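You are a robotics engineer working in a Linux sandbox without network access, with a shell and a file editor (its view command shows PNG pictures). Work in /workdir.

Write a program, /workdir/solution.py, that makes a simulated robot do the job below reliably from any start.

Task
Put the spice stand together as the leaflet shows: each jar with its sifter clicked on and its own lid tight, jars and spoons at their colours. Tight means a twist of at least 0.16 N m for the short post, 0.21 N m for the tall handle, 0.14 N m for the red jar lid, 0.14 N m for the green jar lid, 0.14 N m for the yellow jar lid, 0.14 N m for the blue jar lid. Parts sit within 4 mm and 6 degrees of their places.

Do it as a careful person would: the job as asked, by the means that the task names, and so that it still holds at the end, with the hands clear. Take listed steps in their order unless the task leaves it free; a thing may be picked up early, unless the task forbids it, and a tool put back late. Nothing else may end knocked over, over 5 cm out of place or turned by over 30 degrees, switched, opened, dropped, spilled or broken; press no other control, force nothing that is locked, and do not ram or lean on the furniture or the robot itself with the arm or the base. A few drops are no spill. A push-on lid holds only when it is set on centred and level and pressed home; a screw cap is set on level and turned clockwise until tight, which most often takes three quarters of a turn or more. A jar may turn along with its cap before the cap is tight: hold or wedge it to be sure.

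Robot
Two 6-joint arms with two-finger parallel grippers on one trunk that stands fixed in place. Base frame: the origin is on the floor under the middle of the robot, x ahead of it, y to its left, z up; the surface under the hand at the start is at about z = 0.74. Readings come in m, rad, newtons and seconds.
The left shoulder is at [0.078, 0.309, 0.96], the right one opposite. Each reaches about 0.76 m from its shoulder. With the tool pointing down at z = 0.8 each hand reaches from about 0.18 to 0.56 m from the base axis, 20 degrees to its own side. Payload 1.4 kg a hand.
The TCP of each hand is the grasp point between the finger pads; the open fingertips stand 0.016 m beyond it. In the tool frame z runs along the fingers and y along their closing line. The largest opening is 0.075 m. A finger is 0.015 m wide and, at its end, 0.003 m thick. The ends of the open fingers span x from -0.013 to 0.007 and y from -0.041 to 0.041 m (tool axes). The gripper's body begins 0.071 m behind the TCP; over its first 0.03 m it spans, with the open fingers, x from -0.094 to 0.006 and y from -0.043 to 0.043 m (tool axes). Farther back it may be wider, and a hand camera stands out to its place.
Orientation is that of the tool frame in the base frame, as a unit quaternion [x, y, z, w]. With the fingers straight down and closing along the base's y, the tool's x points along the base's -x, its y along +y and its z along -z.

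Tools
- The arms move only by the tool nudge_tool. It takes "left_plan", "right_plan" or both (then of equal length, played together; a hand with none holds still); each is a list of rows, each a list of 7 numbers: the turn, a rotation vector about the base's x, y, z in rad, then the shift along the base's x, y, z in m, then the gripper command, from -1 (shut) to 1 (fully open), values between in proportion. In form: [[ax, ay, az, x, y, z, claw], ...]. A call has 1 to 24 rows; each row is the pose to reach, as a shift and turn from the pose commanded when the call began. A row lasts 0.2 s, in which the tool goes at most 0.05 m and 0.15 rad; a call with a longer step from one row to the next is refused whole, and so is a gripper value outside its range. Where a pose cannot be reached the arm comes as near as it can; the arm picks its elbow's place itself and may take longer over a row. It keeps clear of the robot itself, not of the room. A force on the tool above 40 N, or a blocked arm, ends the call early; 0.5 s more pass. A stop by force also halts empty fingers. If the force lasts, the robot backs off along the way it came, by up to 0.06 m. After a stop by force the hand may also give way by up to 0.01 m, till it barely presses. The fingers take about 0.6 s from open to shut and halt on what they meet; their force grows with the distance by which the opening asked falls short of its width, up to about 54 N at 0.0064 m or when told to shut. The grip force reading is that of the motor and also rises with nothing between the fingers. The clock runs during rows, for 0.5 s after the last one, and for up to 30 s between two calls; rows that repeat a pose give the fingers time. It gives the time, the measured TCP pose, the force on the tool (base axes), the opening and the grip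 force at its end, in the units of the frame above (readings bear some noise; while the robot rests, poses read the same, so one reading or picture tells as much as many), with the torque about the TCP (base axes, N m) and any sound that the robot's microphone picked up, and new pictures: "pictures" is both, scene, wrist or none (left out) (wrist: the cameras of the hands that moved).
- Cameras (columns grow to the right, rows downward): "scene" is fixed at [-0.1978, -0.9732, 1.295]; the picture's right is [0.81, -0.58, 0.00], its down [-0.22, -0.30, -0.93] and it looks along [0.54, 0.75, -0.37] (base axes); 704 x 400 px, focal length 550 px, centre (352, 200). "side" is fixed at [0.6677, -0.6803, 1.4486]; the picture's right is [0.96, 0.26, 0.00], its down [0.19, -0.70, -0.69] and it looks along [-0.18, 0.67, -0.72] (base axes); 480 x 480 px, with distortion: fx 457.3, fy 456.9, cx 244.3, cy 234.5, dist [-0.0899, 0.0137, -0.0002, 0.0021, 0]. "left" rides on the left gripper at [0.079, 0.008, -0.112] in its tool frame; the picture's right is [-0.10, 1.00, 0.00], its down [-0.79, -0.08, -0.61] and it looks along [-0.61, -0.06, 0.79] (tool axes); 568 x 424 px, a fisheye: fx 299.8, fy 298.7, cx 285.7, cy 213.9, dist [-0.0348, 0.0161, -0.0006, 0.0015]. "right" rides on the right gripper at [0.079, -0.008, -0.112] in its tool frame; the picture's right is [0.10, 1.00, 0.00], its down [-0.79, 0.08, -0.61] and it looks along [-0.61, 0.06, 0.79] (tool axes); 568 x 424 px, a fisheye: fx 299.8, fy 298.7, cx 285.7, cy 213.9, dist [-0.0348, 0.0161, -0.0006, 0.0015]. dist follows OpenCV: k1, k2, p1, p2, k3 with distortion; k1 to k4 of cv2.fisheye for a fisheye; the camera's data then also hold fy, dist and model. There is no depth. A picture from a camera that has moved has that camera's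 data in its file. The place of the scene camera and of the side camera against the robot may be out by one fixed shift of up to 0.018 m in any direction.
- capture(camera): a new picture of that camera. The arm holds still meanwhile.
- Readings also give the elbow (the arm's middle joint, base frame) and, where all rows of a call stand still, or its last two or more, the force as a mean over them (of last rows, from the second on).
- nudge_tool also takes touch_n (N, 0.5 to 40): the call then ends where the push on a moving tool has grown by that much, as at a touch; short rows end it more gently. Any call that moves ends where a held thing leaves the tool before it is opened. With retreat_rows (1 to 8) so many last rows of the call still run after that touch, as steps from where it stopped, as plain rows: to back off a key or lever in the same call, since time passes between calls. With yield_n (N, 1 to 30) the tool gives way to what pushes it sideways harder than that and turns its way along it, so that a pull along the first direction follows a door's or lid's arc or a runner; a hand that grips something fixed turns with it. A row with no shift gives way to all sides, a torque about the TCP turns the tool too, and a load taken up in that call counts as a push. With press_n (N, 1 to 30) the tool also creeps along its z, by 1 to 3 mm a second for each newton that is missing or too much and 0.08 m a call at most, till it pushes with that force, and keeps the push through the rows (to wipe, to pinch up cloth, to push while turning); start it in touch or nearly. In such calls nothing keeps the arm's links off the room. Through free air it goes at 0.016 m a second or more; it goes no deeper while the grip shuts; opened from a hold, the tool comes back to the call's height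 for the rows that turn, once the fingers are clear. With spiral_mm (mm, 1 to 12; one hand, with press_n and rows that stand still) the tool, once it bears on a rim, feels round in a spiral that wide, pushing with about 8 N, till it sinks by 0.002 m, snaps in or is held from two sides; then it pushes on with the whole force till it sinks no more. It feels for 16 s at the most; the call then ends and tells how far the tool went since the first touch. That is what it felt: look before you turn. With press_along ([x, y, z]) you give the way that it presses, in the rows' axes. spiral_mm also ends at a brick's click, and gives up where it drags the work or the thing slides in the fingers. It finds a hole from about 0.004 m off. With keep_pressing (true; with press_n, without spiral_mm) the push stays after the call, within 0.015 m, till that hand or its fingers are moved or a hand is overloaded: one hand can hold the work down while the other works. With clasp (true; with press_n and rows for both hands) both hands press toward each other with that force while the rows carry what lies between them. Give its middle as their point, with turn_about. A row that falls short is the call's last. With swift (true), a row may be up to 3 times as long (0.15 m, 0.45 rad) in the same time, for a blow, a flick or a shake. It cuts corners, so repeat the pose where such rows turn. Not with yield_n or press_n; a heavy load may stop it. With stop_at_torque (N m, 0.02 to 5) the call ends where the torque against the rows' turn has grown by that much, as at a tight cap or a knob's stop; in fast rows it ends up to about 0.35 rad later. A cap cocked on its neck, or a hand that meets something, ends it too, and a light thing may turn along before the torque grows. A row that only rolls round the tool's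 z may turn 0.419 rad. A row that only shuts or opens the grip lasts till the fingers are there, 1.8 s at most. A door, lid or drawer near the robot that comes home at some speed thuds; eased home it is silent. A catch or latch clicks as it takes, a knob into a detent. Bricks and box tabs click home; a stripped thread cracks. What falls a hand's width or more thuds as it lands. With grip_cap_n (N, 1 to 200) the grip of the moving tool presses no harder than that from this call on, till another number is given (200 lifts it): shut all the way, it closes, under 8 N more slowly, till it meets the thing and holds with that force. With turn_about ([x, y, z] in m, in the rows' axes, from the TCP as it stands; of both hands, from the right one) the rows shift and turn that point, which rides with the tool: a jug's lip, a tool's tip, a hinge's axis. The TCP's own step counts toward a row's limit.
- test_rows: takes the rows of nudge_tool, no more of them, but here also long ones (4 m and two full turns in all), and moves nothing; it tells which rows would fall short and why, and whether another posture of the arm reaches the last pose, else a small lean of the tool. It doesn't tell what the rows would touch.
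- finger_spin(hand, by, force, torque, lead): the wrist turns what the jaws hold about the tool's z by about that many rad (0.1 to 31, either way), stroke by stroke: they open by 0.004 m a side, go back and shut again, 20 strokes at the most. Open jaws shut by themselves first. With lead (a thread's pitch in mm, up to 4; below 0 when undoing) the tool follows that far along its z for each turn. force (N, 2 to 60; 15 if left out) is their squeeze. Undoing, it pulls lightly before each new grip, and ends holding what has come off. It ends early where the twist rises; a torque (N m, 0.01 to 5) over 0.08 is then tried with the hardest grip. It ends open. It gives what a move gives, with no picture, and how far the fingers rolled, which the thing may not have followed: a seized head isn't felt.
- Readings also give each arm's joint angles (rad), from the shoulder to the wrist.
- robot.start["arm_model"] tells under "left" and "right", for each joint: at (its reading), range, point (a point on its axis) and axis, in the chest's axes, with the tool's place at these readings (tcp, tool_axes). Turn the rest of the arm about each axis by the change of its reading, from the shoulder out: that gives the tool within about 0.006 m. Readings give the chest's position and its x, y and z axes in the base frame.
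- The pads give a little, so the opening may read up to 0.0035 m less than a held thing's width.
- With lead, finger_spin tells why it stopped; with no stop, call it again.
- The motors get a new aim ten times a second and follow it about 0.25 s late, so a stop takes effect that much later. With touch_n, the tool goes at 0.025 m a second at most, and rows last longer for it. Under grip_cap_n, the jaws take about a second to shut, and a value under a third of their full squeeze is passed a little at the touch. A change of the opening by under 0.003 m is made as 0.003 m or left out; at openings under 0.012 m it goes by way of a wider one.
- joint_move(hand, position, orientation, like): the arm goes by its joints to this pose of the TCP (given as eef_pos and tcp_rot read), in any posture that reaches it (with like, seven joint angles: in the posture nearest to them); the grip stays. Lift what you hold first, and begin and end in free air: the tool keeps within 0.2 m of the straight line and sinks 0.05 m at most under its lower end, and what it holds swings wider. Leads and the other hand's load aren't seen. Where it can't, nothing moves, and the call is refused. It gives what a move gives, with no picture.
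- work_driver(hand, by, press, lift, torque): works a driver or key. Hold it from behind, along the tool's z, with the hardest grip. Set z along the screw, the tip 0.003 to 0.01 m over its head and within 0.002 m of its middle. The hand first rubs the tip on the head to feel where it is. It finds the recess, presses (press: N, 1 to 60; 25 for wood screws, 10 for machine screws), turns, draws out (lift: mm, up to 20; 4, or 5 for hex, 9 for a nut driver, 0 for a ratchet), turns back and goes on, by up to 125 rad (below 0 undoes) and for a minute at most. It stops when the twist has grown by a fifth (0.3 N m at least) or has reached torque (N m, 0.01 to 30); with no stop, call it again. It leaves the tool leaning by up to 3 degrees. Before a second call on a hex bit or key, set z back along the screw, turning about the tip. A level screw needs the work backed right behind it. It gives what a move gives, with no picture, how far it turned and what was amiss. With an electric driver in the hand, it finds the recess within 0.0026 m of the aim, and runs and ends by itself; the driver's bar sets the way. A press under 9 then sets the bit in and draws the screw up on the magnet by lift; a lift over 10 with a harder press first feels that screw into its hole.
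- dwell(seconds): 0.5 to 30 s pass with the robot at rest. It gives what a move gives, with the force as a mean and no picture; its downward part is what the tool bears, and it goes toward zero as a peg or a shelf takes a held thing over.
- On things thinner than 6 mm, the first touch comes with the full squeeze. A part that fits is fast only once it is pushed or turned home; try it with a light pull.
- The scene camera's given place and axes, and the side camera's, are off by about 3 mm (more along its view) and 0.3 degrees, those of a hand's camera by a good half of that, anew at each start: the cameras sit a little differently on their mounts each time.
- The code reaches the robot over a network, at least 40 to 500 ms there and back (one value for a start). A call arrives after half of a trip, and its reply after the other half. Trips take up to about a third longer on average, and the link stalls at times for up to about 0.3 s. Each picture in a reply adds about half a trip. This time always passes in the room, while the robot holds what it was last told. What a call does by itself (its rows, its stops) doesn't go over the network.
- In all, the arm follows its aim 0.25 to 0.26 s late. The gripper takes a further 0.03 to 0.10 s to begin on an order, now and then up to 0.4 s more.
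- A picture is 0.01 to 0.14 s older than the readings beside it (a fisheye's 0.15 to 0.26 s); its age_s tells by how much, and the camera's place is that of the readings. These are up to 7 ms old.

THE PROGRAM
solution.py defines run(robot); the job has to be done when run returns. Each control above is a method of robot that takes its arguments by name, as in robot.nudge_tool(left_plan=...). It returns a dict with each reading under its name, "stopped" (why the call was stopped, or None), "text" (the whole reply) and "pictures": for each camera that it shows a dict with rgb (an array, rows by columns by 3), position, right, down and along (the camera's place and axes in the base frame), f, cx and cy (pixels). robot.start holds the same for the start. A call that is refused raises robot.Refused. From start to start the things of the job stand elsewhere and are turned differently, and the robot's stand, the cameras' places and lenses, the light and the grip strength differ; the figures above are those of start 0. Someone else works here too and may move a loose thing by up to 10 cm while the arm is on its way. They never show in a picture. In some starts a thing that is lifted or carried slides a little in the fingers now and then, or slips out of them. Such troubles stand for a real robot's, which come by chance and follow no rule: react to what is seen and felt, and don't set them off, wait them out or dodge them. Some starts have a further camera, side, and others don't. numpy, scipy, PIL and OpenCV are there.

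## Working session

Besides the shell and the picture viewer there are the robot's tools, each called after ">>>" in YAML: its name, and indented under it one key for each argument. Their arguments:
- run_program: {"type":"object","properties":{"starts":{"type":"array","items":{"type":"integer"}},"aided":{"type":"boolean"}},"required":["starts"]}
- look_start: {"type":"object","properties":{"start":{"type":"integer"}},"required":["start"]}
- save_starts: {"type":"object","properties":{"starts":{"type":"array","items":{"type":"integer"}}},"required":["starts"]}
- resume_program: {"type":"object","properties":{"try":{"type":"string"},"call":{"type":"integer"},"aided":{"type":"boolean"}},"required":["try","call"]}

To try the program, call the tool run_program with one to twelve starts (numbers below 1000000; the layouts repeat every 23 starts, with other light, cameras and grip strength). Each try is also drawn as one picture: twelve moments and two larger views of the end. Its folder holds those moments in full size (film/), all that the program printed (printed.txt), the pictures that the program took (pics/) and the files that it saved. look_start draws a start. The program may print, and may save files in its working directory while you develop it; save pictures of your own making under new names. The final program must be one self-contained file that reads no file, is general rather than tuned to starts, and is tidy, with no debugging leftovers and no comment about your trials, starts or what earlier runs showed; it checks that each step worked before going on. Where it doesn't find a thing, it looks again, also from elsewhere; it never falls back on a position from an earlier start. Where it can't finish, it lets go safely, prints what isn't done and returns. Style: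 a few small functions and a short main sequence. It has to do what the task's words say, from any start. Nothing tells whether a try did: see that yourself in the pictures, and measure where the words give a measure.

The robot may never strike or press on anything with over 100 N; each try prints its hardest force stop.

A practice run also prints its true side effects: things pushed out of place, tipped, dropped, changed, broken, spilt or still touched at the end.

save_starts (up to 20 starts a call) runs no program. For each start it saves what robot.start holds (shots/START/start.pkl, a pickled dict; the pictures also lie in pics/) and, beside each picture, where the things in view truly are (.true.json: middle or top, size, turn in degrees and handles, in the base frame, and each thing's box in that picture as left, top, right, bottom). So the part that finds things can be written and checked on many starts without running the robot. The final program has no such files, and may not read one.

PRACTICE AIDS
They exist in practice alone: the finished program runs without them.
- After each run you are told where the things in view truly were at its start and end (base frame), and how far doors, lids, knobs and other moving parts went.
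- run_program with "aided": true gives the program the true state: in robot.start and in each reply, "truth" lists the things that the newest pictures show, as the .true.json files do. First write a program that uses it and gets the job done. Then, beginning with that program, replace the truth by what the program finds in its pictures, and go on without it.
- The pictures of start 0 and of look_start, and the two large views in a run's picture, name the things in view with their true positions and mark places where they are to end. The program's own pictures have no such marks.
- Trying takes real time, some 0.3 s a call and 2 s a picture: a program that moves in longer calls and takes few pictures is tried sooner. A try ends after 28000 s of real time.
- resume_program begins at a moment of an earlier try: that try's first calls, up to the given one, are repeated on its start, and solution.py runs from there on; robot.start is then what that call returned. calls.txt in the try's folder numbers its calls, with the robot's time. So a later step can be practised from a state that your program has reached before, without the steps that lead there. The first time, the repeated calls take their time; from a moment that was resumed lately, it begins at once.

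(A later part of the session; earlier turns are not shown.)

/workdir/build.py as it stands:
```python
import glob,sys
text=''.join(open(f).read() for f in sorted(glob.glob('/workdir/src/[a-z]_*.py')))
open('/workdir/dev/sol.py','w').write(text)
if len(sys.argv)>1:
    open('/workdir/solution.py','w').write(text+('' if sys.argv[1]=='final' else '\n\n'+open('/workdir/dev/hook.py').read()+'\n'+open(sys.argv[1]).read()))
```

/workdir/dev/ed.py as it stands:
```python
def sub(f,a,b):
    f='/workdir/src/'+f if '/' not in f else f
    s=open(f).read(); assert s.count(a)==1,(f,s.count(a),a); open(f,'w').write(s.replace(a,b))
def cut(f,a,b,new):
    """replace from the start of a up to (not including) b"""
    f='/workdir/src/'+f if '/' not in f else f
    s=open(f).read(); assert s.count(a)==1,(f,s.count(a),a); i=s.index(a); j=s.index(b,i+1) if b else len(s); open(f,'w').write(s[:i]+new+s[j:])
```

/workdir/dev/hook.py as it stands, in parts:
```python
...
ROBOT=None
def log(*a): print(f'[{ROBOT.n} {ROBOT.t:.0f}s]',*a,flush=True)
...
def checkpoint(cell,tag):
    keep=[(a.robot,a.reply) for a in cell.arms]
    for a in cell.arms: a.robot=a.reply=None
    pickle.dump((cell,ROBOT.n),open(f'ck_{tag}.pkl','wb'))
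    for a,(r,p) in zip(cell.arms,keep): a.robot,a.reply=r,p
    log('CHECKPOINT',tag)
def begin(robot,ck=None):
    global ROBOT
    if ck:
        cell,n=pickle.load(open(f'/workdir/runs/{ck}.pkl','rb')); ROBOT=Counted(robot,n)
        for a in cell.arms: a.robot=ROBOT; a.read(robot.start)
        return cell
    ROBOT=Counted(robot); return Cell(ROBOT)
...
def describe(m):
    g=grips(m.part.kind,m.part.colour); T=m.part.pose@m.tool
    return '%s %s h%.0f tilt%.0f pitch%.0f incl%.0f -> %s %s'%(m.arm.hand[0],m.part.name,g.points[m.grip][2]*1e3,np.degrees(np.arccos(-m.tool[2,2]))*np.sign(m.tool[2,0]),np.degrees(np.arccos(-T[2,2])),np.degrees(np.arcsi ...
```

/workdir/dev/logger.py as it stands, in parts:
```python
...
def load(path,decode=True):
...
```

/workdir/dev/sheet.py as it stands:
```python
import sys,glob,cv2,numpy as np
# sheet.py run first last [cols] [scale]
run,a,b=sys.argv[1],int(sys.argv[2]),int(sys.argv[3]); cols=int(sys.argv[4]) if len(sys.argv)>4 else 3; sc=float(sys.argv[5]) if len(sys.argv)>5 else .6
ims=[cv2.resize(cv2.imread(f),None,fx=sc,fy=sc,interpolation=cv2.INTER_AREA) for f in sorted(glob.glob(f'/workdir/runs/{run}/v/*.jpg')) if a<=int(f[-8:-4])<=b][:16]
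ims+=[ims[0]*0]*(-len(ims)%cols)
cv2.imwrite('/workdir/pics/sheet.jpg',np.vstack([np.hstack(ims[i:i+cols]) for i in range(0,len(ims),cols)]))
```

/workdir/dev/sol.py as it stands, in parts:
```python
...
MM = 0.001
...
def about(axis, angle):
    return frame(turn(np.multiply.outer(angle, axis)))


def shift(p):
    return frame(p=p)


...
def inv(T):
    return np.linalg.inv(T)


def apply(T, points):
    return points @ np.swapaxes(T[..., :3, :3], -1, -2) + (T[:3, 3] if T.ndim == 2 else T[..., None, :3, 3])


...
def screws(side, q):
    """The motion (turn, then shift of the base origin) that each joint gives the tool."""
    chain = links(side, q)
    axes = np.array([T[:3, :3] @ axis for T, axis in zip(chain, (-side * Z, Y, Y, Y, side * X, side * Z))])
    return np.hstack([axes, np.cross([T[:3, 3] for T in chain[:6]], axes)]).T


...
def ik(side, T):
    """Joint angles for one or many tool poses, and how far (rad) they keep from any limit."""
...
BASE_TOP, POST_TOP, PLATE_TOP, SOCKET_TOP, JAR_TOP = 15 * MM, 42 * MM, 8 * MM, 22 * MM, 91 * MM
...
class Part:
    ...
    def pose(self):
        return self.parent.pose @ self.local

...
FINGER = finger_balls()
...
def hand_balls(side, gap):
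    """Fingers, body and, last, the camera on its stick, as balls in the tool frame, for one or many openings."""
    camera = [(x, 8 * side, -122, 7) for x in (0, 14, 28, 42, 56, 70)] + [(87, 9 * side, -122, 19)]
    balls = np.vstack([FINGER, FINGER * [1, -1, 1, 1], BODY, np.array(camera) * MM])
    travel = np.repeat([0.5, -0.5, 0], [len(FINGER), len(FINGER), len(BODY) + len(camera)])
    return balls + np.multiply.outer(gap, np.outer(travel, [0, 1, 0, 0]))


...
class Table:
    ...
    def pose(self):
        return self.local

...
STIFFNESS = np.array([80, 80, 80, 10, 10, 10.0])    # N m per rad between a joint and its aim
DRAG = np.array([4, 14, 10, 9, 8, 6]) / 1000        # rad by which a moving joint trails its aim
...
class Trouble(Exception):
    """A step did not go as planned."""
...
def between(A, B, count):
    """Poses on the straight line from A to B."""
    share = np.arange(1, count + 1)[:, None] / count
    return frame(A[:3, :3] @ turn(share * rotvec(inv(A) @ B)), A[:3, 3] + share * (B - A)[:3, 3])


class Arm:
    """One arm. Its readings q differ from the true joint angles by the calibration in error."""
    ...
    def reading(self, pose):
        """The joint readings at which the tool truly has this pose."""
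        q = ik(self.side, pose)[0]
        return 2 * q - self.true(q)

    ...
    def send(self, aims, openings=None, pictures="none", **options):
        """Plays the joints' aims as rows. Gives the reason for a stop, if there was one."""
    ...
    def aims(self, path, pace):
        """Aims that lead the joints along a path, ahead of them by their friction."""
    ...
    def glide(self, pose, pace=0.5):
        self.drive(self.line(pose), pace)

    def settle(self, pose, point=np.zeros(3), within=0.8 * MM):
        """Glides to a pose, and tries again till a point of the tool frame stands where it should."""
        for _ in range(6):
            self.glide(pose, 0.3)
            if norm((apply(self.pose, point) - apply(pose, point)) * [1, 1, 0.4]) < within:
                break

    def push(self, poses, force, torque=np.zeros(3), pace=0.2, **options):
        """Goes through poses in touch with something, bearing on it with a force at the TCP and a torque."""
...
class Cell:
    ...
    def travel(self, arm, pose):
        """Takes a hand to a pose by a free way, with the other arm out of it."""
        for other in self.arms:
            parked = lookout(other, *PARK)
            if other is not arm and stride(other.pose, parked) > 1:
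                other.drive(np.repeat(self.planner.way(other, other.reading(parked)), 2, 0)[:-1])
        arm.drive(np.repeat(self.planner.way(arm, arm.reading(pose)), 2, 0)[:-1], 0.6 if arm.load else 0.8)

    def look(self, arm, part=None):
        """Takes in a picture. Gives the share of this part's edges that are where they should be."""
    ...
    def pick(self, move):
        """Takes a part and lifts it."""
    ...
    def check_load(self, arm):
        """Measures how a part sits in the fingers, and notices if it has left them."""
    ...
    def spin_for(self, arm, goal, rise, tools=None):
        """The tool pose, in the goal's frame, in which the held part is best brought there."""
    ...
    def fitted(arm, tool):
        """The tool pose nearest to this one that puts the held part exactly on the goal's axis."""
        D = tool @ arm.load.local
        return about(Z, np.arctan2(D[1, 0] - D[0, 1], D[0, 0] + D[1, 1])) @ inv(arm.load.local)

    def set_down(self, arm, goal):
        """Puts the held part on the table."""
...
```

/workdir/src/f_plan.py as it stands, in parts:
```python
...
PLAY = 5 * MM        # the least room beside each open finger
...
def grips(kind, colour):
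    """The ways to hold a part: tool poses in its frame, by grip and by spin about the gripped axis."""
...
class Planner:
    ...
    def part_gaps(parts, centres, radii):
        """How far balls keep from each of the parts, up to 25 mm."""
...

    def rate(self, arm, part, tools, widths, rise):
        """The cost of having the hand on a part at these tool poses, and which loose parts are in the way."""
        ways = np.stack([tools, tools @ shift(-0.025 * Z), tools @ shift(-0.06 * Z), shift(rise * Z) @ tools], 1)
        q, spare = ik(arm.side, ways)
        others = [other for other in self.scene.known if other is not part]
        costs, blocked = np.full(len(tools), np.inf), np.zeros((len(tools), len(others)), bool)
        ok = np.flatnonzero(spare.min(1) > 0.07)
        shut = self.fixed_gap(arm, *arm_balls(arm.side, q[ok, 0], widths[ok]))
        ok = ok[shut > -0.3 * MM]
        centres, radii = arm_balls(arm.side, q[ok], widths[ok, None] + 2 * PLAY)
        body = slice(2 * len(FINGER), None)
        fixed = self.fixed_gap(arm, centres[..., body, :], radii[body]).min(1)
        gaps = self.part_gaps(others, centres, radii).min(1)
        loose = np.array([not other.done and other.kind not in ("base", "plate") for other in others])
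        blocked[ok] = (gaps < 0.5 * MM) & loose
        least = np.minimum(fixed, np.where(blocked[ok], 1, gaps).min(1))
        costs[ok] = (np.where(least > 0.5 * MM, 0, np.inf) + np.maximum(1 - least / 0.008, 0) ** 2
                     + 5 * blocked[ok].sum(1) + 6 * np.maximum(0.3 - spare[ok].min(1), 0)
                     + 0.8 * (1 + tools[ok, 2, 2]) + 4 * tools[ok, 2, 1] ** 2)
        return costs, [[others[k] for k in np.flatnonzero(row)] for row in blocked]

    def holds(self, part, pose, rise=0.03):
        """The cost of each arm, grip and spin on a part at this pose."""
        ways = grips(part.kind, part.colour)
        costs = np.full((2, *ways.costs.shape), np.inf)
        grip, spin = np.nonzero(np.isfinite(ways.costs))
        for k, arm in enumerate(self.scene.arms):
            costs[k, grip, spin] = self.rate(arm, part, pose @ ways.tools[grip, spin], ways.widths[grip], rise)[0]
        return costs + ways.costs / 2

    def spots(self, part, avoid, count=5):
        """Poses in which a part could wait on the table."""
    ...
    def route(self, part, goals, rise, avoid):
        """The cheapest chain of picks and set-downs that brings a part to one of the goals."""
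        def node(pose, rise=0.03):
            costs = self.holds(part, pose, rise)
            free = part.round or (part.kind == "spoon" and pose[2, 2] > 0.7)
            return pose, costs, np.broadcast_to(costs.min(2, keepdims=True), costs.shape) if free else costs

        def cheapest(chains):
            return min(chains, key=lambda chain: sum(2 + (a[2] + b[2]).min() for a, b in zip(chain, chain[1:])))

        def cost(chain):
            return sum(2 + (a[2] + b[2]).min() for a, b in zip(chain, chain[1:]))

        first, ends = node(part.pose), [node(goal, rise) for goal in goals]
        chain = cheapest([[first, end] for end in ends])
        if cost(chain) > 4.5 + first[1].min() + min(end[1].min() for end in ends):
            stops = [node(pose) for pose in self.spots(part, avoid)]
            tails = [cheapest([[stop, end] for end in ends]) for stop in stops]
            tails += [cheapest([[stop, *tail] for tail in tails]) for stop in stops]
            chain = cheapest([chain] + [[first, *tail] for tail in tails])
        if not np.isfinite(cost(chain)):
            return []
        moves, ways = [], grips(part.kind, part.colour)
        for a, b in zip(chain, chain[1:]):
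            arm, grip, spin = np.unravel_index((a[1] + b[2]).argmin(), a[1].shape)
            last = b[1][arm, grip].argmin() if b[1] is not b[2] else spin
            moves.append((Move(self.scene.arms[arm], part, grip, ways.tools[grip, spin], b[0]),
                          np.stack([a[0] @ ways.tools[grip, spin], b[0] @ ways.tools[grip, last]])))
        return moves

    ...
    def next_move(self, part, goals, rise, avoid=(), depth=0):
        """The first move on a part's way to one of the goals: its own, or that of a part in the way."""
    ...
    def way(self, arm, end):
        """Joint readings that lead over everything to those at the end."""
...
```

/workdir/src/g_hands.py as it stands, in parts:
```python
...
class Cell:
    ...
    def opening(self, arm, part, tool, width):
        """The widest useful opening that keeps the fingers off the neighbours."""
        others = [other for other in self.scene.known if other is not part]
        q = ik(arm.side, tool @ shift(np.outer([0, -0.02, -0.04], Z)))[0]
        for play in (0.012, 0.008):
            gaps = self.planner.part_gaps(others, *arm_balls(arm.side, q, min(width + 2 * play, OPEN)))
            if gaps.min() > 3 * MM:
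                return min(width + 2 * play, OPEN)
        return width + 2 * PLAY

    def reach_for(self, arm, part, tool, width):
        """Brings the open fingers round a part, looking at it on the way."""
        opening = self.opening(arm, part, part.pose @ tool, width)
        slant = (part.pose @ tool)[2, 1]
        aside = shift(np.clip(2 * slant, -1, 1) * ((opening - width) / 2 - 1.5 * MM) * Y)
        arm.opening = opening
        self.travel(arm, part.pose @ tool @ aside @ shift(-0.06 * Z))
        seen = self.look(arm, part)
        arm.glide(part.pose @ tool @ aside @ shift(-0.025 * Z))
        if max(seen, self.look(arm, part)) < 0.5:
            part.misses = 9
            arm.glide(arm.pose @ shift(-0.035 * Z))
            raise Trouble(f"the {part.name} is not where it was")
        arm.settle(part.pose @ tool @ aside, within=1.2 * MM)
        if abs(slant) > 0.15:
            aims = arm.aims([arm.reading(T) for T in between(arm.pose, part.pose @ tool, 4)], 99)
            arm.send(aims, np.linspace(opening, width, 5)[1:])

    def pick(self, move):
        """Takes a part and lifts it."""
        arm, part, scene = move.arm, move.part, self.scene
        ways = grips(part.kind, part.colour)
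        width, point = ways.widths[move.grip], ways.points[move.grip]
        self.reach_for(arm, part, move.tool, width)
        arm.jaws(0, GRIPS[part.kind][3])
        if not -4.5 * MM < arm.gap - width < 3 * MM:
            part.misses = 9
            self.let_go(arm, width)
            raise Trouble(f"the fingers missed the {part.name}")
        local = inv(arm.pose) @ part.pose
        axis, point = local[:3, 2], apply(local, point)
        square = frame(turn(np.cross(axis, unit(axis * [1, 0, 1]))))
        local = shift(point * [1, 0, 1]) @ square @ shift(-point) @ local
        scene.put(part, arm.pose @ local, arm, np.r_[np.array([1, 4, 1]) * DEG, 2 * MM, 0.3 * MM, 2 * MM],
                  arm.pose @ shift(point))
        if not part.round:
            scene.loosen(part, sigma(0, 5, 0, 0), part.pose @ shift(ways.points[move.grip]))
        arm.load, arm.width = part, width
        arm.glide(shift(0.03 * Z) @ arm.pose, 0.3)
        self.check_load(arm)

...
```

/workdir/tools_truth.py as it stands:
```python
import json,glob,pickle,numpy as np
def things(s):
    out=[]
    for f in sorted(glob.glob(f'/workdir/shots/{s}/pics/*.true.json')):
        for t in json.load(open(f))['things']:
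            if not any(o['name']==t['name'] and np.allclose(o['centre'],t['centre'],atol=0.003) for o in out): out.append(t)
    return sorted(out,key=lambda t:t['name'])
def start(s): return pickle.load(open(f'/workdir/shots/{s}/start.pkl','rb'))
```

>>> run_program:
  starts: [0]
  aided: true

```text
start 0: the program ran to its end; ended at 163 s after 77 calls; force stops 0; side effects: sc post is still touched; picture: runs/012_start0/film.png
truly, at the start (base frame, m): spice stand base middle [0.499, -0.066, 0.754], turned -89.0 degrees; holder plate middle [0.664, 0.133, 0.763], turned -87.0 degrees; paprika spice jar middle [0.364, -0.202, 0.785], turned 170.0 degrees; red measuring spoon middle [0.369, 0.142, 0.746], turned -170.0 degrees; sage spice jar middle [0.476, -0.197, 0.785], turned -96.0 degrees; green measuring spoon middle [0.432, 0.171, 0.746], turned -176.0 degrees; mustard spice jar middle [0.598, -0.253, 0.785], turned -66.0 degrees; yellow measuring spoon middle [0.493, 0.155, 0.745], turned 179.0 degrees; allspice spice jar middle [0.63, -0.095, 0.785], turned -21.0 degrees; blue measuring spoon middle [0.54, 0.166, 0.745], turned 168.0 degrees; short post middle [0.728, -0.205, 0.753], turned -90.0 degrees; tall handle middle [0.718, -0.025, 0.753], turned 13.0 degrees; white sifter middle [0.372, 0.044, 0.744], turned -84.0 degrees; red jar lid middle [0.588, -0.339, 0.75], turned -97.0 degrees; white sifter middle [0.45, 0.058, 0.744], turned 82.0 degrees; green jar lid middle [0.696, -0.314, 0.75], turned -90.0 degrees
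truly, at the end (base frame, m): spice stand base middle [0.425, -0.072, 0.754], turned -88.0 degrees; holder plate middle [0.664, 0.133, 0.763], turned -87.0 degrees; paprika spice jar middle [0.364, -0.202, 0.785], turned 170.0 degrees; red measuring spoon middle [0.369, 0.142, 0.746], turned -170.0 degrees; sage spice jar middle [0.476, -0.197, 0.785], turned -96.0 degrees; green measuring spoon middle [0.432, 0.171, 0.746], turned -176.0 degrees; mustard spice jar middle [0.598, -0.253, 0.785], turned -66.0 degrees; yellow measuring spoon middle [0.493, 0.155, 0.745], turned 179.0 degrees; allspice spice jar middle [0.63, -0.095, 0.785], turned -21.0 degrees; blue measuring spoon middle [0.54, 0.166, 0.745], turned 168.0 degrees; short post middle [0.727, -0.203, 0.775], turned -41.0 degrees; tall handle middle [0.718, -0.025, 0.753], turned 13.0 degrees; white sifter middle [0.372, 0.044, 0.744], turned -84.0 degrees; red jar lid middle [0.588, -0.339, 0.75], turned -97.0 degrees; white sifter middle [0.45, 0.058, 0.744], turned 82.0 degrees; green jar lid middle [0.547, -0.169, 0.75], turned -150.0 degrees
[38 75s] base [0.496, -0.065, 0.752]
[38 75s] plate [0.661, 0.134, 0.761]
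[38 75s] green lid [0.695, -0.313, 0.749]
[38 75s] yellow lid [0.363, -0.317, 0.749]
[38 75s] blue lid [0.495, -0.295, 0.749]
[38 75s] red lid [0.587, -0.339, 0.749]
[38 75s] sifter [0.369, 0.045, 0.743]
[38 75s] sifter [0.508, 0.06, 0.743]
[38 75s] sifter [0.446, 0.059, 0.743]
[38 75s] sifter [0.596, 0.372, 0.743]
[38 75s] green jar [0.474, -0.196, 0.784]
[38 75s] yellow jar [0.596, -0.252, 0.784]
[38 75s] blue jar [0.628, -0.094, 0.784]
[38 75s] red jar [0.361, -0.202, 0.785]
[38 75s] green spoon [0.428, 0.174, 0.747]
[38 75s] yellow spoon [0.49, 0.158, 0.745]
[38 75s] blue spoon [0.536, 0.169, 0.744]
[38 75s] red spoon [0.366, 0.145, 0.749]
[38 75s] handle [0.715, -0.022, 0.752]
[38 75s] post [0.729, -0.202, 0.752]
[38 75s] CHECKPOINT survey
[38 75s] r base h22 tilt-0 pitch0 incl0 -> up [0.41, -0.07]
[40 91s]   look base 0.92 moved [-0.2 -0.5  0.2] 0.0deg low: post 0.35
[42 94s]   look base 0.93 moved [-0.5 -0.1  0.6] 0.0deg low:
[44 97s] gap 0.0072
[45 99s] drag 0 [-3.  -0.5  0.6] [10.9, 2.3, -0.7] [ 17.  -20.   24.6  41.9  -2.6  -6.1]
[46 101s] drag 3 [-24.   -1.6   0.7] [11.5, 1.8, -2.7] [ 25.7 -10.5  28.  121.2 -34.3 -28.1]
[47 102s] drag 5 [-49.4  -3.    0.5] [11.4, 1.8, 0.5] [ 30.1  -4.4  33.2 158.1 -49.2 -35.1]
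[48 104s] drag 7 [-78.3  -5.1   0.5] [12.0, 2.8, 0.6] [ 32.6   1.8  39.6 177.1 -61.3 -39.3]
[52 110s]   look base 0.94 moved [ 1.4 -1.5  0.4] 0.0deg low: post 0.31
[52 110s] CHECKPOINT base
[52 110s] r green lid h12 tilt-40 pitch40 incl0 -> up [0.54, -0.17]
[54 121s]   look green lid 1.00 moved [ 0.2 -0.   0.3] 0.0deg low:
[56 124s]   look green lid 0.98 moved [-0.   0.   0.1] 0.0deg low:
[60 130s]   look green lid 0.97 moved [-0.  -0.6  0.2] 0.5deg low:
[60 130s] gap 0.0451
[62 137s]   look green lid 0.90 moved [0.3 0.3 1.2] 0.2deg low:
[68 146s]   look green lid 0.95 moved [ 1.2 -0.3 -0.3] 0.0deg low:
[68 146s] r post h53 tilt-65 pitch50 incl45 -> up [0.42, -0.07]
[70 152s]   look post 0.80 moved [-0.6 -0.   0.3] 0.0deg low:
[72 155s]   look post 0.83 moved [-0.4 -0.1 -0.1] 0.0deg low:
[77 163s]   look post 0.79 moved [-2.3 -0.1  0.9] 1.0deg low:
[77 163s] gap 0.0063
[77 163s] CHECKPOINT post
```

```bash
cd /workdir && python3 dev/sheet.py 012_start0 54 77 3 0.62
```

```text
(no output)
```

View /workdir/pics/sheet.jpg

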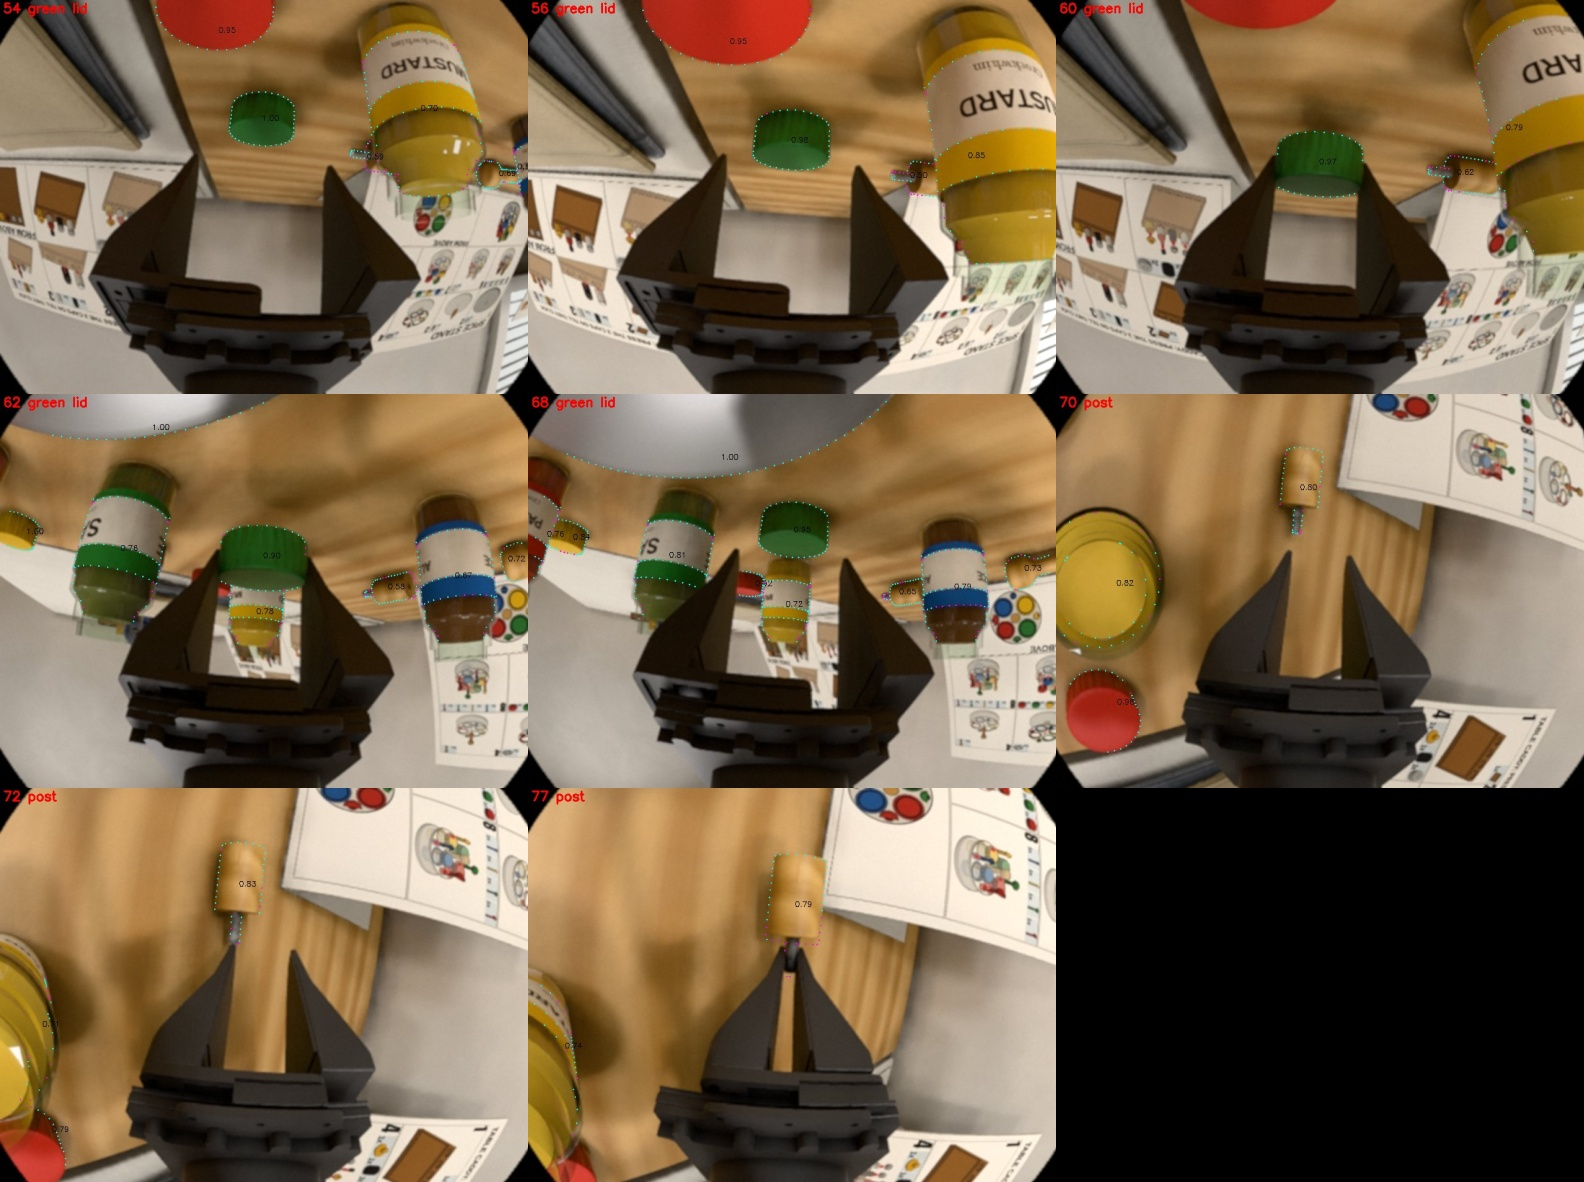

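```bash
cd /workdir && python3 - <<'EOF'
import sys; sys.path[:0]=['/workdir/dev','/workdir']
from ed import *
from tools_truth import things
for t in things(0): print(t['name'],t.get('size'),end='; ')
sub('f_plan.py','''        first, ends = node(part.pose), [node(goal, rise) for goal in goals]
''','''        first, ends = node(part.pose), [node(goal, rise) for goal in goals]
        if part.kind == "post":
            ends = [(pose, *(c + np.where(grips("post", None).widths < 0.01, np.inf, 0)[:, None] for c in costs)) for pose, *costs in ends]
''')
EOF
cat >> dev/hook.py <<'EOF'
def exerted(arm,at,moved=0):
    """force and torque about the point at, from the joints' deflection"""
    w=np.linalg.solve(screws(arm.side,arm.q).T,STIFFNESS*(arm.aim-arm.q-arm.bias-DRAG*moved))
    return w[3:],w[:3]-np.cross(at,w[3:])
def fetch(c,part,seat,rise):
    for k in range(6):
        g=seat(); m=c.planner.next_move(part,[g],rise); log(describe(m)); c.pick(m)
        if m.goal is g: return m.arm
        c.set_down(m.arm,m.goal)
def rel(arm,seat):
    D=inv(seat)@arm.load.pose; return 'at %s tilt %.1f'%(D[:3,3]*1e3,np.degrees(np.arccos(min(1,D[2,2]))))
EOF
cat > solution.py <<'EOF'
import sys; sys.path.insert(0,'/workdir/dev')
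from hook import *
import hook
def run(robot):
    c=begin(robot,'012_start0/ck_base'); sc=c.scene; sc.base.done=True; sc.sifters[3].parent=None
    seat=lambda:sc.base.pose@shift(BASE_TOP*Z)
    arm=fetch(c,sc.post,seat,.03)
    ups=[p for p in c.planner.spots(sc.post,[(sc.base.middle,.1)]) if p[2,2]>.7]
    for g in ups:
        try: c.set_down(arm,g); break
        except Trouble as e: log(e)
    arm=fetch(c,sc.post,seat,.03)
    tool=c.spin_for(arm,seat(),.03)
    T=lambda h,a=0:seat()@shift(h*MM*Z)@about(Z,a)@c.fitted(arm,tool)
    c.travel(arm,T(35)); c.check_load(arm); arm.glide(T(20)); c.look(arm,sc.post); arm.settle(T(15),arm.load.local[:3,3]); log(rel(arm,seat()))
    checkpoint(c,'over'); pickle.dump(tool,open('tool.pkl','wb'))
    for h,F in ((12,0),(9,1),(6,2),(3,3),(0,3)):
        arm.push([T(h)],-F*Z); log(h,rel(arm,seat()),*exerted(arm,seat()[:3,3]))
    c.look(arm,sc.post); log(rel(arm,seat()),arm.q)
EOF
python3 build.py
```

```text
allspice spice jar [0.046, 0.046, 0.091]; blue measuring spoon [0.019, 0.01, 0.096]; green jar lid [0.046, 0.046, 0.021]; green measuring spoon [0.029, 0.015, 0.105]; holder plate [0.164, 0.164, 0.022]; mustard spice jar [0.046, 0.046, 0.091]; paprika spice jar [0.046, 0.046, 0.091]; red jar lid [0.046, 0.046, 0.021]; red measuring spoon [0.036, 0.019, 0.112]; sage spice jar [0.046, 0.046, 0.091]; short post [0.027, 0.027, 0.06]; spice stand base [0.164, 0.164, 0.028]; tall handle [0.03, 0.03, 0.097]; white sifter [0.037, 0.037, 0.009]; white sifter [0.037, 0.037, 0.009]; yellow measuring spoon [0.024, 0.013, 0.1]; 
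```

>>> resume_program:
  try: "012_start0"
  call: 52
  aided: true

```text
start 0: the program crashed; ended at 206 s after 50 calls; force stops 0; side effects: none; picture: runs/013_start0/film.png
truly, at the start (base frame, m): spice stand base middle [0.499, -0.066, 0.754], turned -89.0 degrees; holder plate middle [0.664, 0.133, 0.763], turned -87.0 degrees; paprika spice jar middle [0.364, -0.202, 0.785], turned 170.0 degrees; red measuring spoon middle [0.369, 0.142, 0.746], turned -170.0 degrees; sage spice jar middle [0.476, -0.197, 0.785], turned -96.0 degrees; green measuring spoon middle [0.432, 0.171, 0.746], turned -176.0 degrees; mustard spice jar middle [0.598, -0.253, 0.785], turned -66.0 degrees; yellow measuring spoon middle [0.493, 0.155, 0.745], turned 179.0 degrees; allspice spice jar middle [0.63, -0.095, 0.785], turned -21.0 degrees; blue measuring spoon middle [0.54, 0.166, 0.745], turned 168.0 degrees; short post middle [0.728, -0.205, 0.753], turned -90.0 degrees; tall handle middle [0.718, -0.025, 0.753], turned 13.0 degrees; white sifter middle [0.372, 0.044, 0.744], turned -84.0 degrees; red jar lid middle [0.588, -0.339, 0.75], turned -97.0 degrees; white sifter middle [0.45, 0.058, 0.744], turned 82.0 degrees; green jar lid middle [0.696, -0.314, 0.75], turned -90.0 degrees
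truly, at the end (base frame, m): spice stand base middle [0.425, -0.072, 0.754], turned -88.0 degrees; holder plate middle [0.664, 0.133, 0.763], turned -87.0 degrees; paprika spice jar middle [0.45, -0.324, 0.785], turned 170.0 degrees; red measuring spoon middle [0.369, 0.142, 0.746], turned -170.0 degrees; sage spice jar middle [0.476, -0.197, 0.785], turned -96.0 degrees; green measuring spoon middle [0.432, 0.171, 0.746], turned -176.0 degrees; mustard spice jar middle [0.533, -0.229, 0.785], turned -97.0 degrees; yellow measuring spoon middle [0.493, 0.155, 0.745], turned 179.0 degrees; allspice spice jar middle [0.63, -0.095, 0.785], turned -21.0 degrees; blue measuring spoon middle [0.54, 0.166, 0.745], turned 168.0 degrees; short post middle [0.767, -0.205, 0.753], turned 8.0 degrees; tall handle middle [0.718, -0.025, 0.753], turned 13.0 degrees; white sifter middle [0.372, 0.044, 0.744], turned -84.0 degrees; red jar lid middle [0.588, -0.339, 0.75], turned -97.0 degrees; white sifter middle [0.45, 0.058, 0.744], turned 82.0 degrees; green jar lid middle [0.696, -0.314, 0.75], turned -90.0 degrees
[52 110s] r yellow jar h64 tilt-24 pitch24 incl0 -> up [0.53, -0.23]
[54 120s]   look yellow jar 0.68 moved [-0.4 -0.   0.2] 0.1deg low: post 0.42
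[56 123s]   look yellow jar 0.62 moved [-0.1  0.2  0.1] 0.1deg low:
[62 132s]   look yellow jar 0.68 moved [-0.4 -0.8 -0.4] 0.8deg low:
[64 136s]   look yellow jar 0.78 moved [1.5 0.5 0.8] 0.4deg low: plate 0.31
[70 145s]   look yellow jar 0.70 moved [ 0.7 -0.1  0. ] 0.1deg low: plate 0.35
[70 145s] r red jar h64 tilt-0 pitch0 incl0 -> up [0.45, -0.32]
[72 153s]   look red jar 0.55 moved [-0.1 -0.3 -0.1] 0.0deg low: post 0.26
[74 156s]   look red jar 0.66 moved [0.1 0.1 0.2] 0.0deg low: yellow jar 0.29 post 0.47
[79 164s]   look red jar 0.70 moved [ 0.7  0.7 -0.6] 0.4deg low:
[81 168s]   look red jar 0.66 moved [0.  0.5 0.1] 0.1deg low: yellow lid 0.40
[87 176s]   look red jar 0.64 moved [ 1.1 -0.4 -0. ] 0.1deg low: yellow lid 0.39
[87 176s] r post h22 tilt65 pitch50 incl45 -> lying [0.4, -0.2]
[90 188s]   look post 0.47 moved [-0.5 -0.1 -0.4] 0.1deg low: plate 0.24
[92 191s]   look post 0.56 moved [-1.7 -0.1  0.3] 0.7deg low: plate 0.25
Traceback (most recent call last):
  File "solution.py", line 7, in run
    arm=fetch(c,sc.post,seat,.03)
  File "/workdir/dev/hook.py", line 64, in fetch
    g=seat(); m=c.planner.next_move(part,[g],rise); log(describe(m)); c.pick(m)
                                                                      ~~~~~~^^^
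  File "/workdir/dev/sol.py", line 1202, in pick
    raise Trouble(f"the fingers missed the {part.name}")
sol.Trouble: the fingers missed the post
```

```bash
cd /workdir && python3 dev/sheet.py 013_start0 87 99 2 0.9; ls runs/013_start0 runs/013_start0/film; tail -12 runs/013_start0/calls.txt | cut -c1-250
```

```text
runs/013_start0:
calls.txt
film
film.png
pics
printed.txt
solution.py
v

runs/013_start0/film:
00_0s.png
01_11s.png
02_32s.png
03_42s.png
04_56s.png
05_90s.png
06_101s.png
07_126s.png
08_144s.png
09_161s.png
10_194s.png
11_206s.png
91 190.3 s nudge_tool
92 191.2 s nudge_tool
93 192.8 s nudge_tool
94 193.9 s nudge_tool
95 195.1 s nudge_tool
96 196.3 s nudge_tool
97 197.4 s nudge_tool
98 198.6 s nudge_tool
99 200.1 s nudge_tool
100 202.1 s nudge_tool
101 203.6 s nudge_tool
102 205.8 s nudge_tool
```

View /workdir/pics/sheet.jpg

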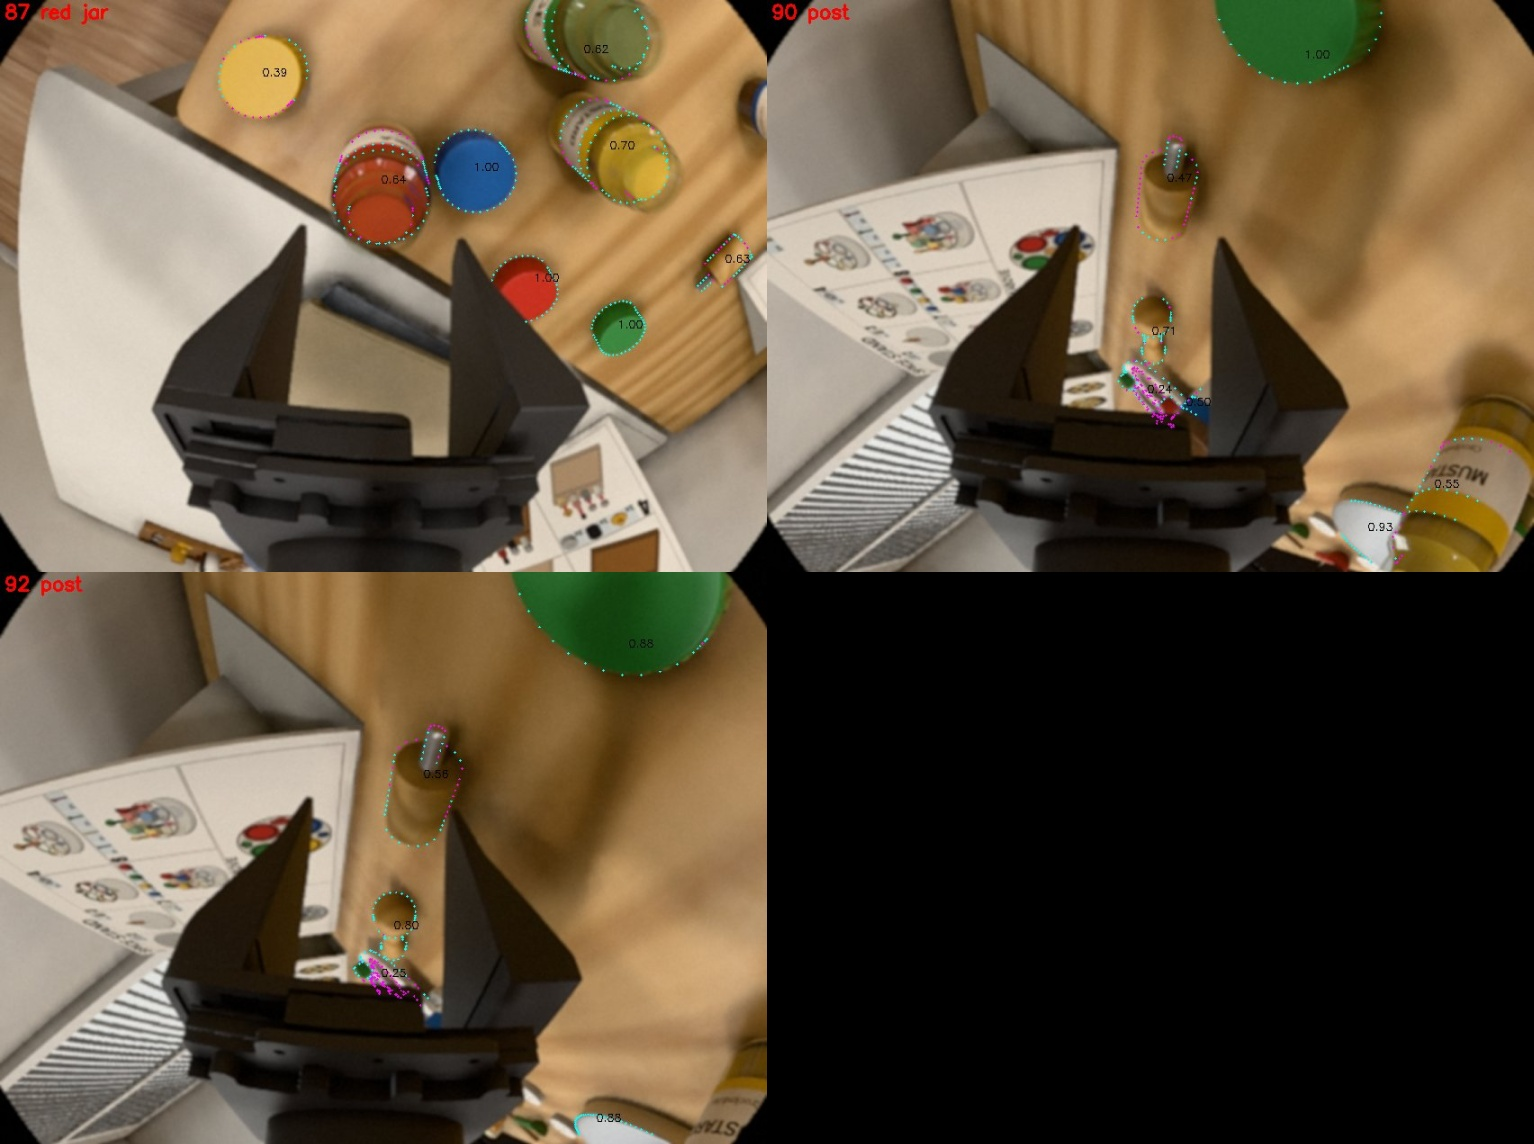

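```bash
cd /workdir && python3 - <<'EOF'
import sys; sys.path[:0]=['/workdir/dev','/workdir']
from ed import *
cut('g_hands.py','    def reach_for(','    def pick(','''    def reach_for(self, arm, part, tool, width):
        """Brings the open fingers round a part, looking at it on the way. Where the closing line slants,
        the lower finger stays near the part and over the table, and the hand moves in as the fingers close."""
        opening = self.opening(arm, part, part.pose @ tool, width)
        slant = (part.pose @ tool)[2, 1]
        aside = shift(np.clip(3 * slant, -1, 1) * ((opening - width) / 2 - PLAY) * Y)
        arm.opening = opening
        self.travel(arm, part.pose @ tool @ aside @ shift(-0.06 * Z))
        seen = self.look(arm, part)
        arm.glide(part.pose @ tool @ aside @ shift(-0.02 * Z))
        if max(seen, self.look(arm, part)) < 0.4:
            part.misses = 9
            arm.glide(arm.pose @ shift(-0.04 * Z))
            raise Trouble(f"the {part.name} is not where it was")
        pose = part.pose @ tool
        short = pose @ shift(-self.planner.shortfall(arm, pose, width) * Z)
        if abs(slant) < 0.15:
            arm.settle(short, within=1.3 * MM)
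            return
        arm.settle(short @ aside @ shift(-0.008 * Z), within=1.3 * MM)
        arm.glide(short @ aside, 0.1)
        self.look(arm, part)
        poses = [*between(short @ aside, short, 2), *between(short, pose, 3)]
        openings = [*np.linspace(opening, width + 2 * PLAY, 3)[1:], *np.linspace(width + 2 * PLAY, width + MM, 4)[1:]]
        arm.send(arm.aims([arm.reading(T) for T in poses], 99), openings)

''')
sub('f_plan.py','''    def rate(self, arm, part, tools''','''    def shortfall(self, arm, tools, widths):
        """How far back from these tool poses the hand has to stay for its open fingers to clear the table."""
        tips = hand_balls(arm.side, widths + 2 * PLAY)[..., np.r_[0:3, len(FINGER):len(FINGER) + 3], :]
        low = (apply(tools, tips[..., :3])[..., 2] - tips[..., 3]).min(-1) - self.scene.table.pose[2, 3]
        return np.maximum(1 * MM - low, 0) / np.maximum(-tools[..., 2, 2], 0.2)

    def rate(self, arm, part, tools''')
sub('f_plan.py','''+ 4 * tools[ok, 2, 1] ** 2)''','''+ 3 * tools[ok, 2, 1] ** 2
                     + (self.shortfall(arm, tools[ok], widths[ok]) / (3 * MM)) ** 2)''')
sub('f_plan.py','''        return costs + ways.costs / 2
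''','''        others = [other for other in self.scene.known if other is not part]
        skin = apply(pose, part.shape.skin)
        crowding = 1 - self.part_gaps(others, skin[None], np.zeros(len(skin))).min() / 0.025
        return costs + ways.costs / 2 + crowding
''')
EOF
cat >> dev/hook.py <<'EOF'
_settle=Arm.settle
def settle(self,pose,point=np.zeros(3),**kw):
    n=ROBOT.n; _settle(self,pose,point,**kw); log('  settle',ROBOT.n-n,(apply(self.pose,point)-apply(pose,point))*1e3,'bias',self.bias*1e3,'spare %.2f'%ik(self.side,pose)[1])
Arm.settle=settle
EOF
python3 build.py
```

```text
(no output)
```

>>> resume_program:
  try: "012_start0"
  call: 52
  aided: true

```text
start 0: the program crashed; ended at 207 s after 43 calls; force stops 0; side effects: bp round3 broken; picture: runs/014_start0/film.png
truly, at the start (base frame, m): spice stand base middle [0.499, -0.066, 0.754], turned -89.0 degrees; holder plate middle [0.664, 0.133, 0.763], turned -87.0 degrees; paprika spice jar middle [0.364, -0.202, 0.785], turned 170.0 degrees; red measuring spoon middle [0.369, 0.142, 0.746], turned -170.0 degrees; sage spice jar middle [0.476, -0.197, 0.785], turned -96.0 degrees; green measuring spoon middle [0.432, 0.171, 0.746], turned -176.0 degrees; mustard spice jar middle [0.598, -0.253, 0.785], turned -66.0 degrees; yellow measuring spoon middle [0.493, 0.155, 0.745], turned 179.0 degrees; allspice spice jar middle [0.63, -0.095, 0.785], turned -21.0 degrees; blue measuring spoon middle [0.54, 0.166, 0.745], turned 168.0 degrees; short post middle [0.728, -0.205, 0.753], turned -90.0 degrees; tall handle middle [0.718, -0.025, 0.753], turned 13.0 degrees; white sifter middle [0.372, 0.044, 0.744], turned -84.0 degrees; red jar lid middle [0.588, -0.339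, 0.75], turned -97.0 degrees; white sifter middle [0.45, 0.058, 0.744], turned 82.0 degrees; green jar lid middle [0.696, -0.314, 0.75], turned -90.0 degrees
truly, at the end (base frame, m): spice stand base middle [0.425, -0.072, 0.754], turned -88.0 degrees; holder plate middle [0.664, 0.133, 0.763], turned -87.0 degrees; paprika spice jar middle [0.364, -0.202, 0.785], turned 170.0 degrees; red measuring spoon middle [0.619, 0.28, 0.76], turned 169.0 degrees; sage spice jar middle [0.476, -0.197, 0.785], turned -96.0 degrees; green measuring spoon middle [0.432, 0.171, 0.746], turned -176.0 degrees; mustard spice jar middle [0.598, -0.253, 0.785], turned -66.0 degrees; yellow measuring spoon middle [0.493, 0.155, 0.745], turned 179.0 degrees; allspice spice jar middle [0.63, -0.095, 0.785], turned -21.0 degrees; blue measuring spoon middle [0.54, 0.166, 0.745], turned 168.0 degrees; short post middle [0.728, -0.205, 0.753], turned -90.0 degrees; tall handle middle [0.718, -0.025, 0.753], turned 13.0 degrees; white sifter middle [0.372, 0.044, 0.744], turned -84.0 degrees; red jar lid middle [0.588, -0.339, 0.75], turned -97.0 degrees; white sifter middle [0.45, 0.058, 0.744], turned 82.0 degrees; green jar lid middle [0.44, -0.323, 0.75], turned 179.0 degrees
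[52 110s] r green lid h12 tilt-40 pitch40 incl0 -> up [0.44, -0.32]
[54 121s]   look green lid 1.00 moved [ 0.4 -0.2  0.3] 0.0deg low:
[56 124s]   look green lid 0.90 moved [-0.1  0.1  0.1] 0.0deg low:
[57 125s]   settle 1 [-0.9 -0.3  1.1] bias [ -2.1   6.5 -12.6  10.   -3.7  -2.9] spare 0.26
[60 130s]   look green lid 0.93 moved [-0.4 -0.8 -0.1] 0.2deg low:
[63 139s]   look green lid 0.69 moved [0.7 0.5 1.3] 0.4deg low: green jar 0.44
[69 148s]   look green lid 1.00 moved [ 2.9  0.8 -0.4] 0.1deg low: yellow jar 0.27
[69 148s] l red spoon h56 tilt-90 pitch16 incl15 -> lying [0.61, 0.34]
[72 161s]   look red spoon 0.96 moved [ 0.2 -1.9  0.4] 0.0deg low: plate 0.23
[74 164s]   look red spoon 0.91 moved [ 0.1 -0.5  0.2] 0.0deg low: plate 0.18
[75 165s]   settle 1 [-1.3  0.2 -0.1] bias [ 0.8 -0.4 -1.8 -3.4  1.3 -0.5] spare 0.77
[77 167s]   look red spoon 0.89 moved [ 0.1 -0.3  0.1] 0.0deg low: plate 0.13
[81 174s]   look red spoon 0.90 moved [ 0.8  0.7 -0.8] 0.3deg low: plate 0.21
[83 178s]   look red spoon 0.97 moved [-0.6 -0.6  1.4] 0.1deg low: plate 0.44
[84 181s]   robot:  heard: crash
[89 188s]   look red spoon 0.74 moved [ 4.1 -4.9  0. ] 4.9deg low:
[89 188s] r post h53 tilt-65 pitch50 incl45 -> up [0.47, 0.26]
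[92 203s]   look post 0.17 moved [-0.1 -0.1  0.2] 0.0deg low:
[94 206s]   look post 0.31 moved [-0.2  0.1  0. ] 0.0deg low:
Traceback (most recent call last):
  File "solution.py", line 7, in run
    arm=fetch(c,sc.post,seat,.03)
  File "/workdir/dev/hook.py", line 64, in fetch
    g=seat(); m=c.planner.next_move(part,[g],rise); log(describe(m)); c.pick(m)
                                                                      ~~~~~~^^^
  File "/workdir/dev/sol.py", line 1215, in pick
    self.reach_for(arm, part, move.tool, width)
    ~~~~~~~~~~~~~~^^^^^^^^^^^^^^^^^^^^^^^^^^^^^
  File "/workdir/dev/sol.py", line 1197, in reach_for
    raise Trouble(f"the {part.name} is not where it was")
sol.Trouble: the post is not where it was
```

```bash
cd /workdir && python3 dev/sheet.py 014_start0 72 99 3 0.62
```

```text
(no output)
```

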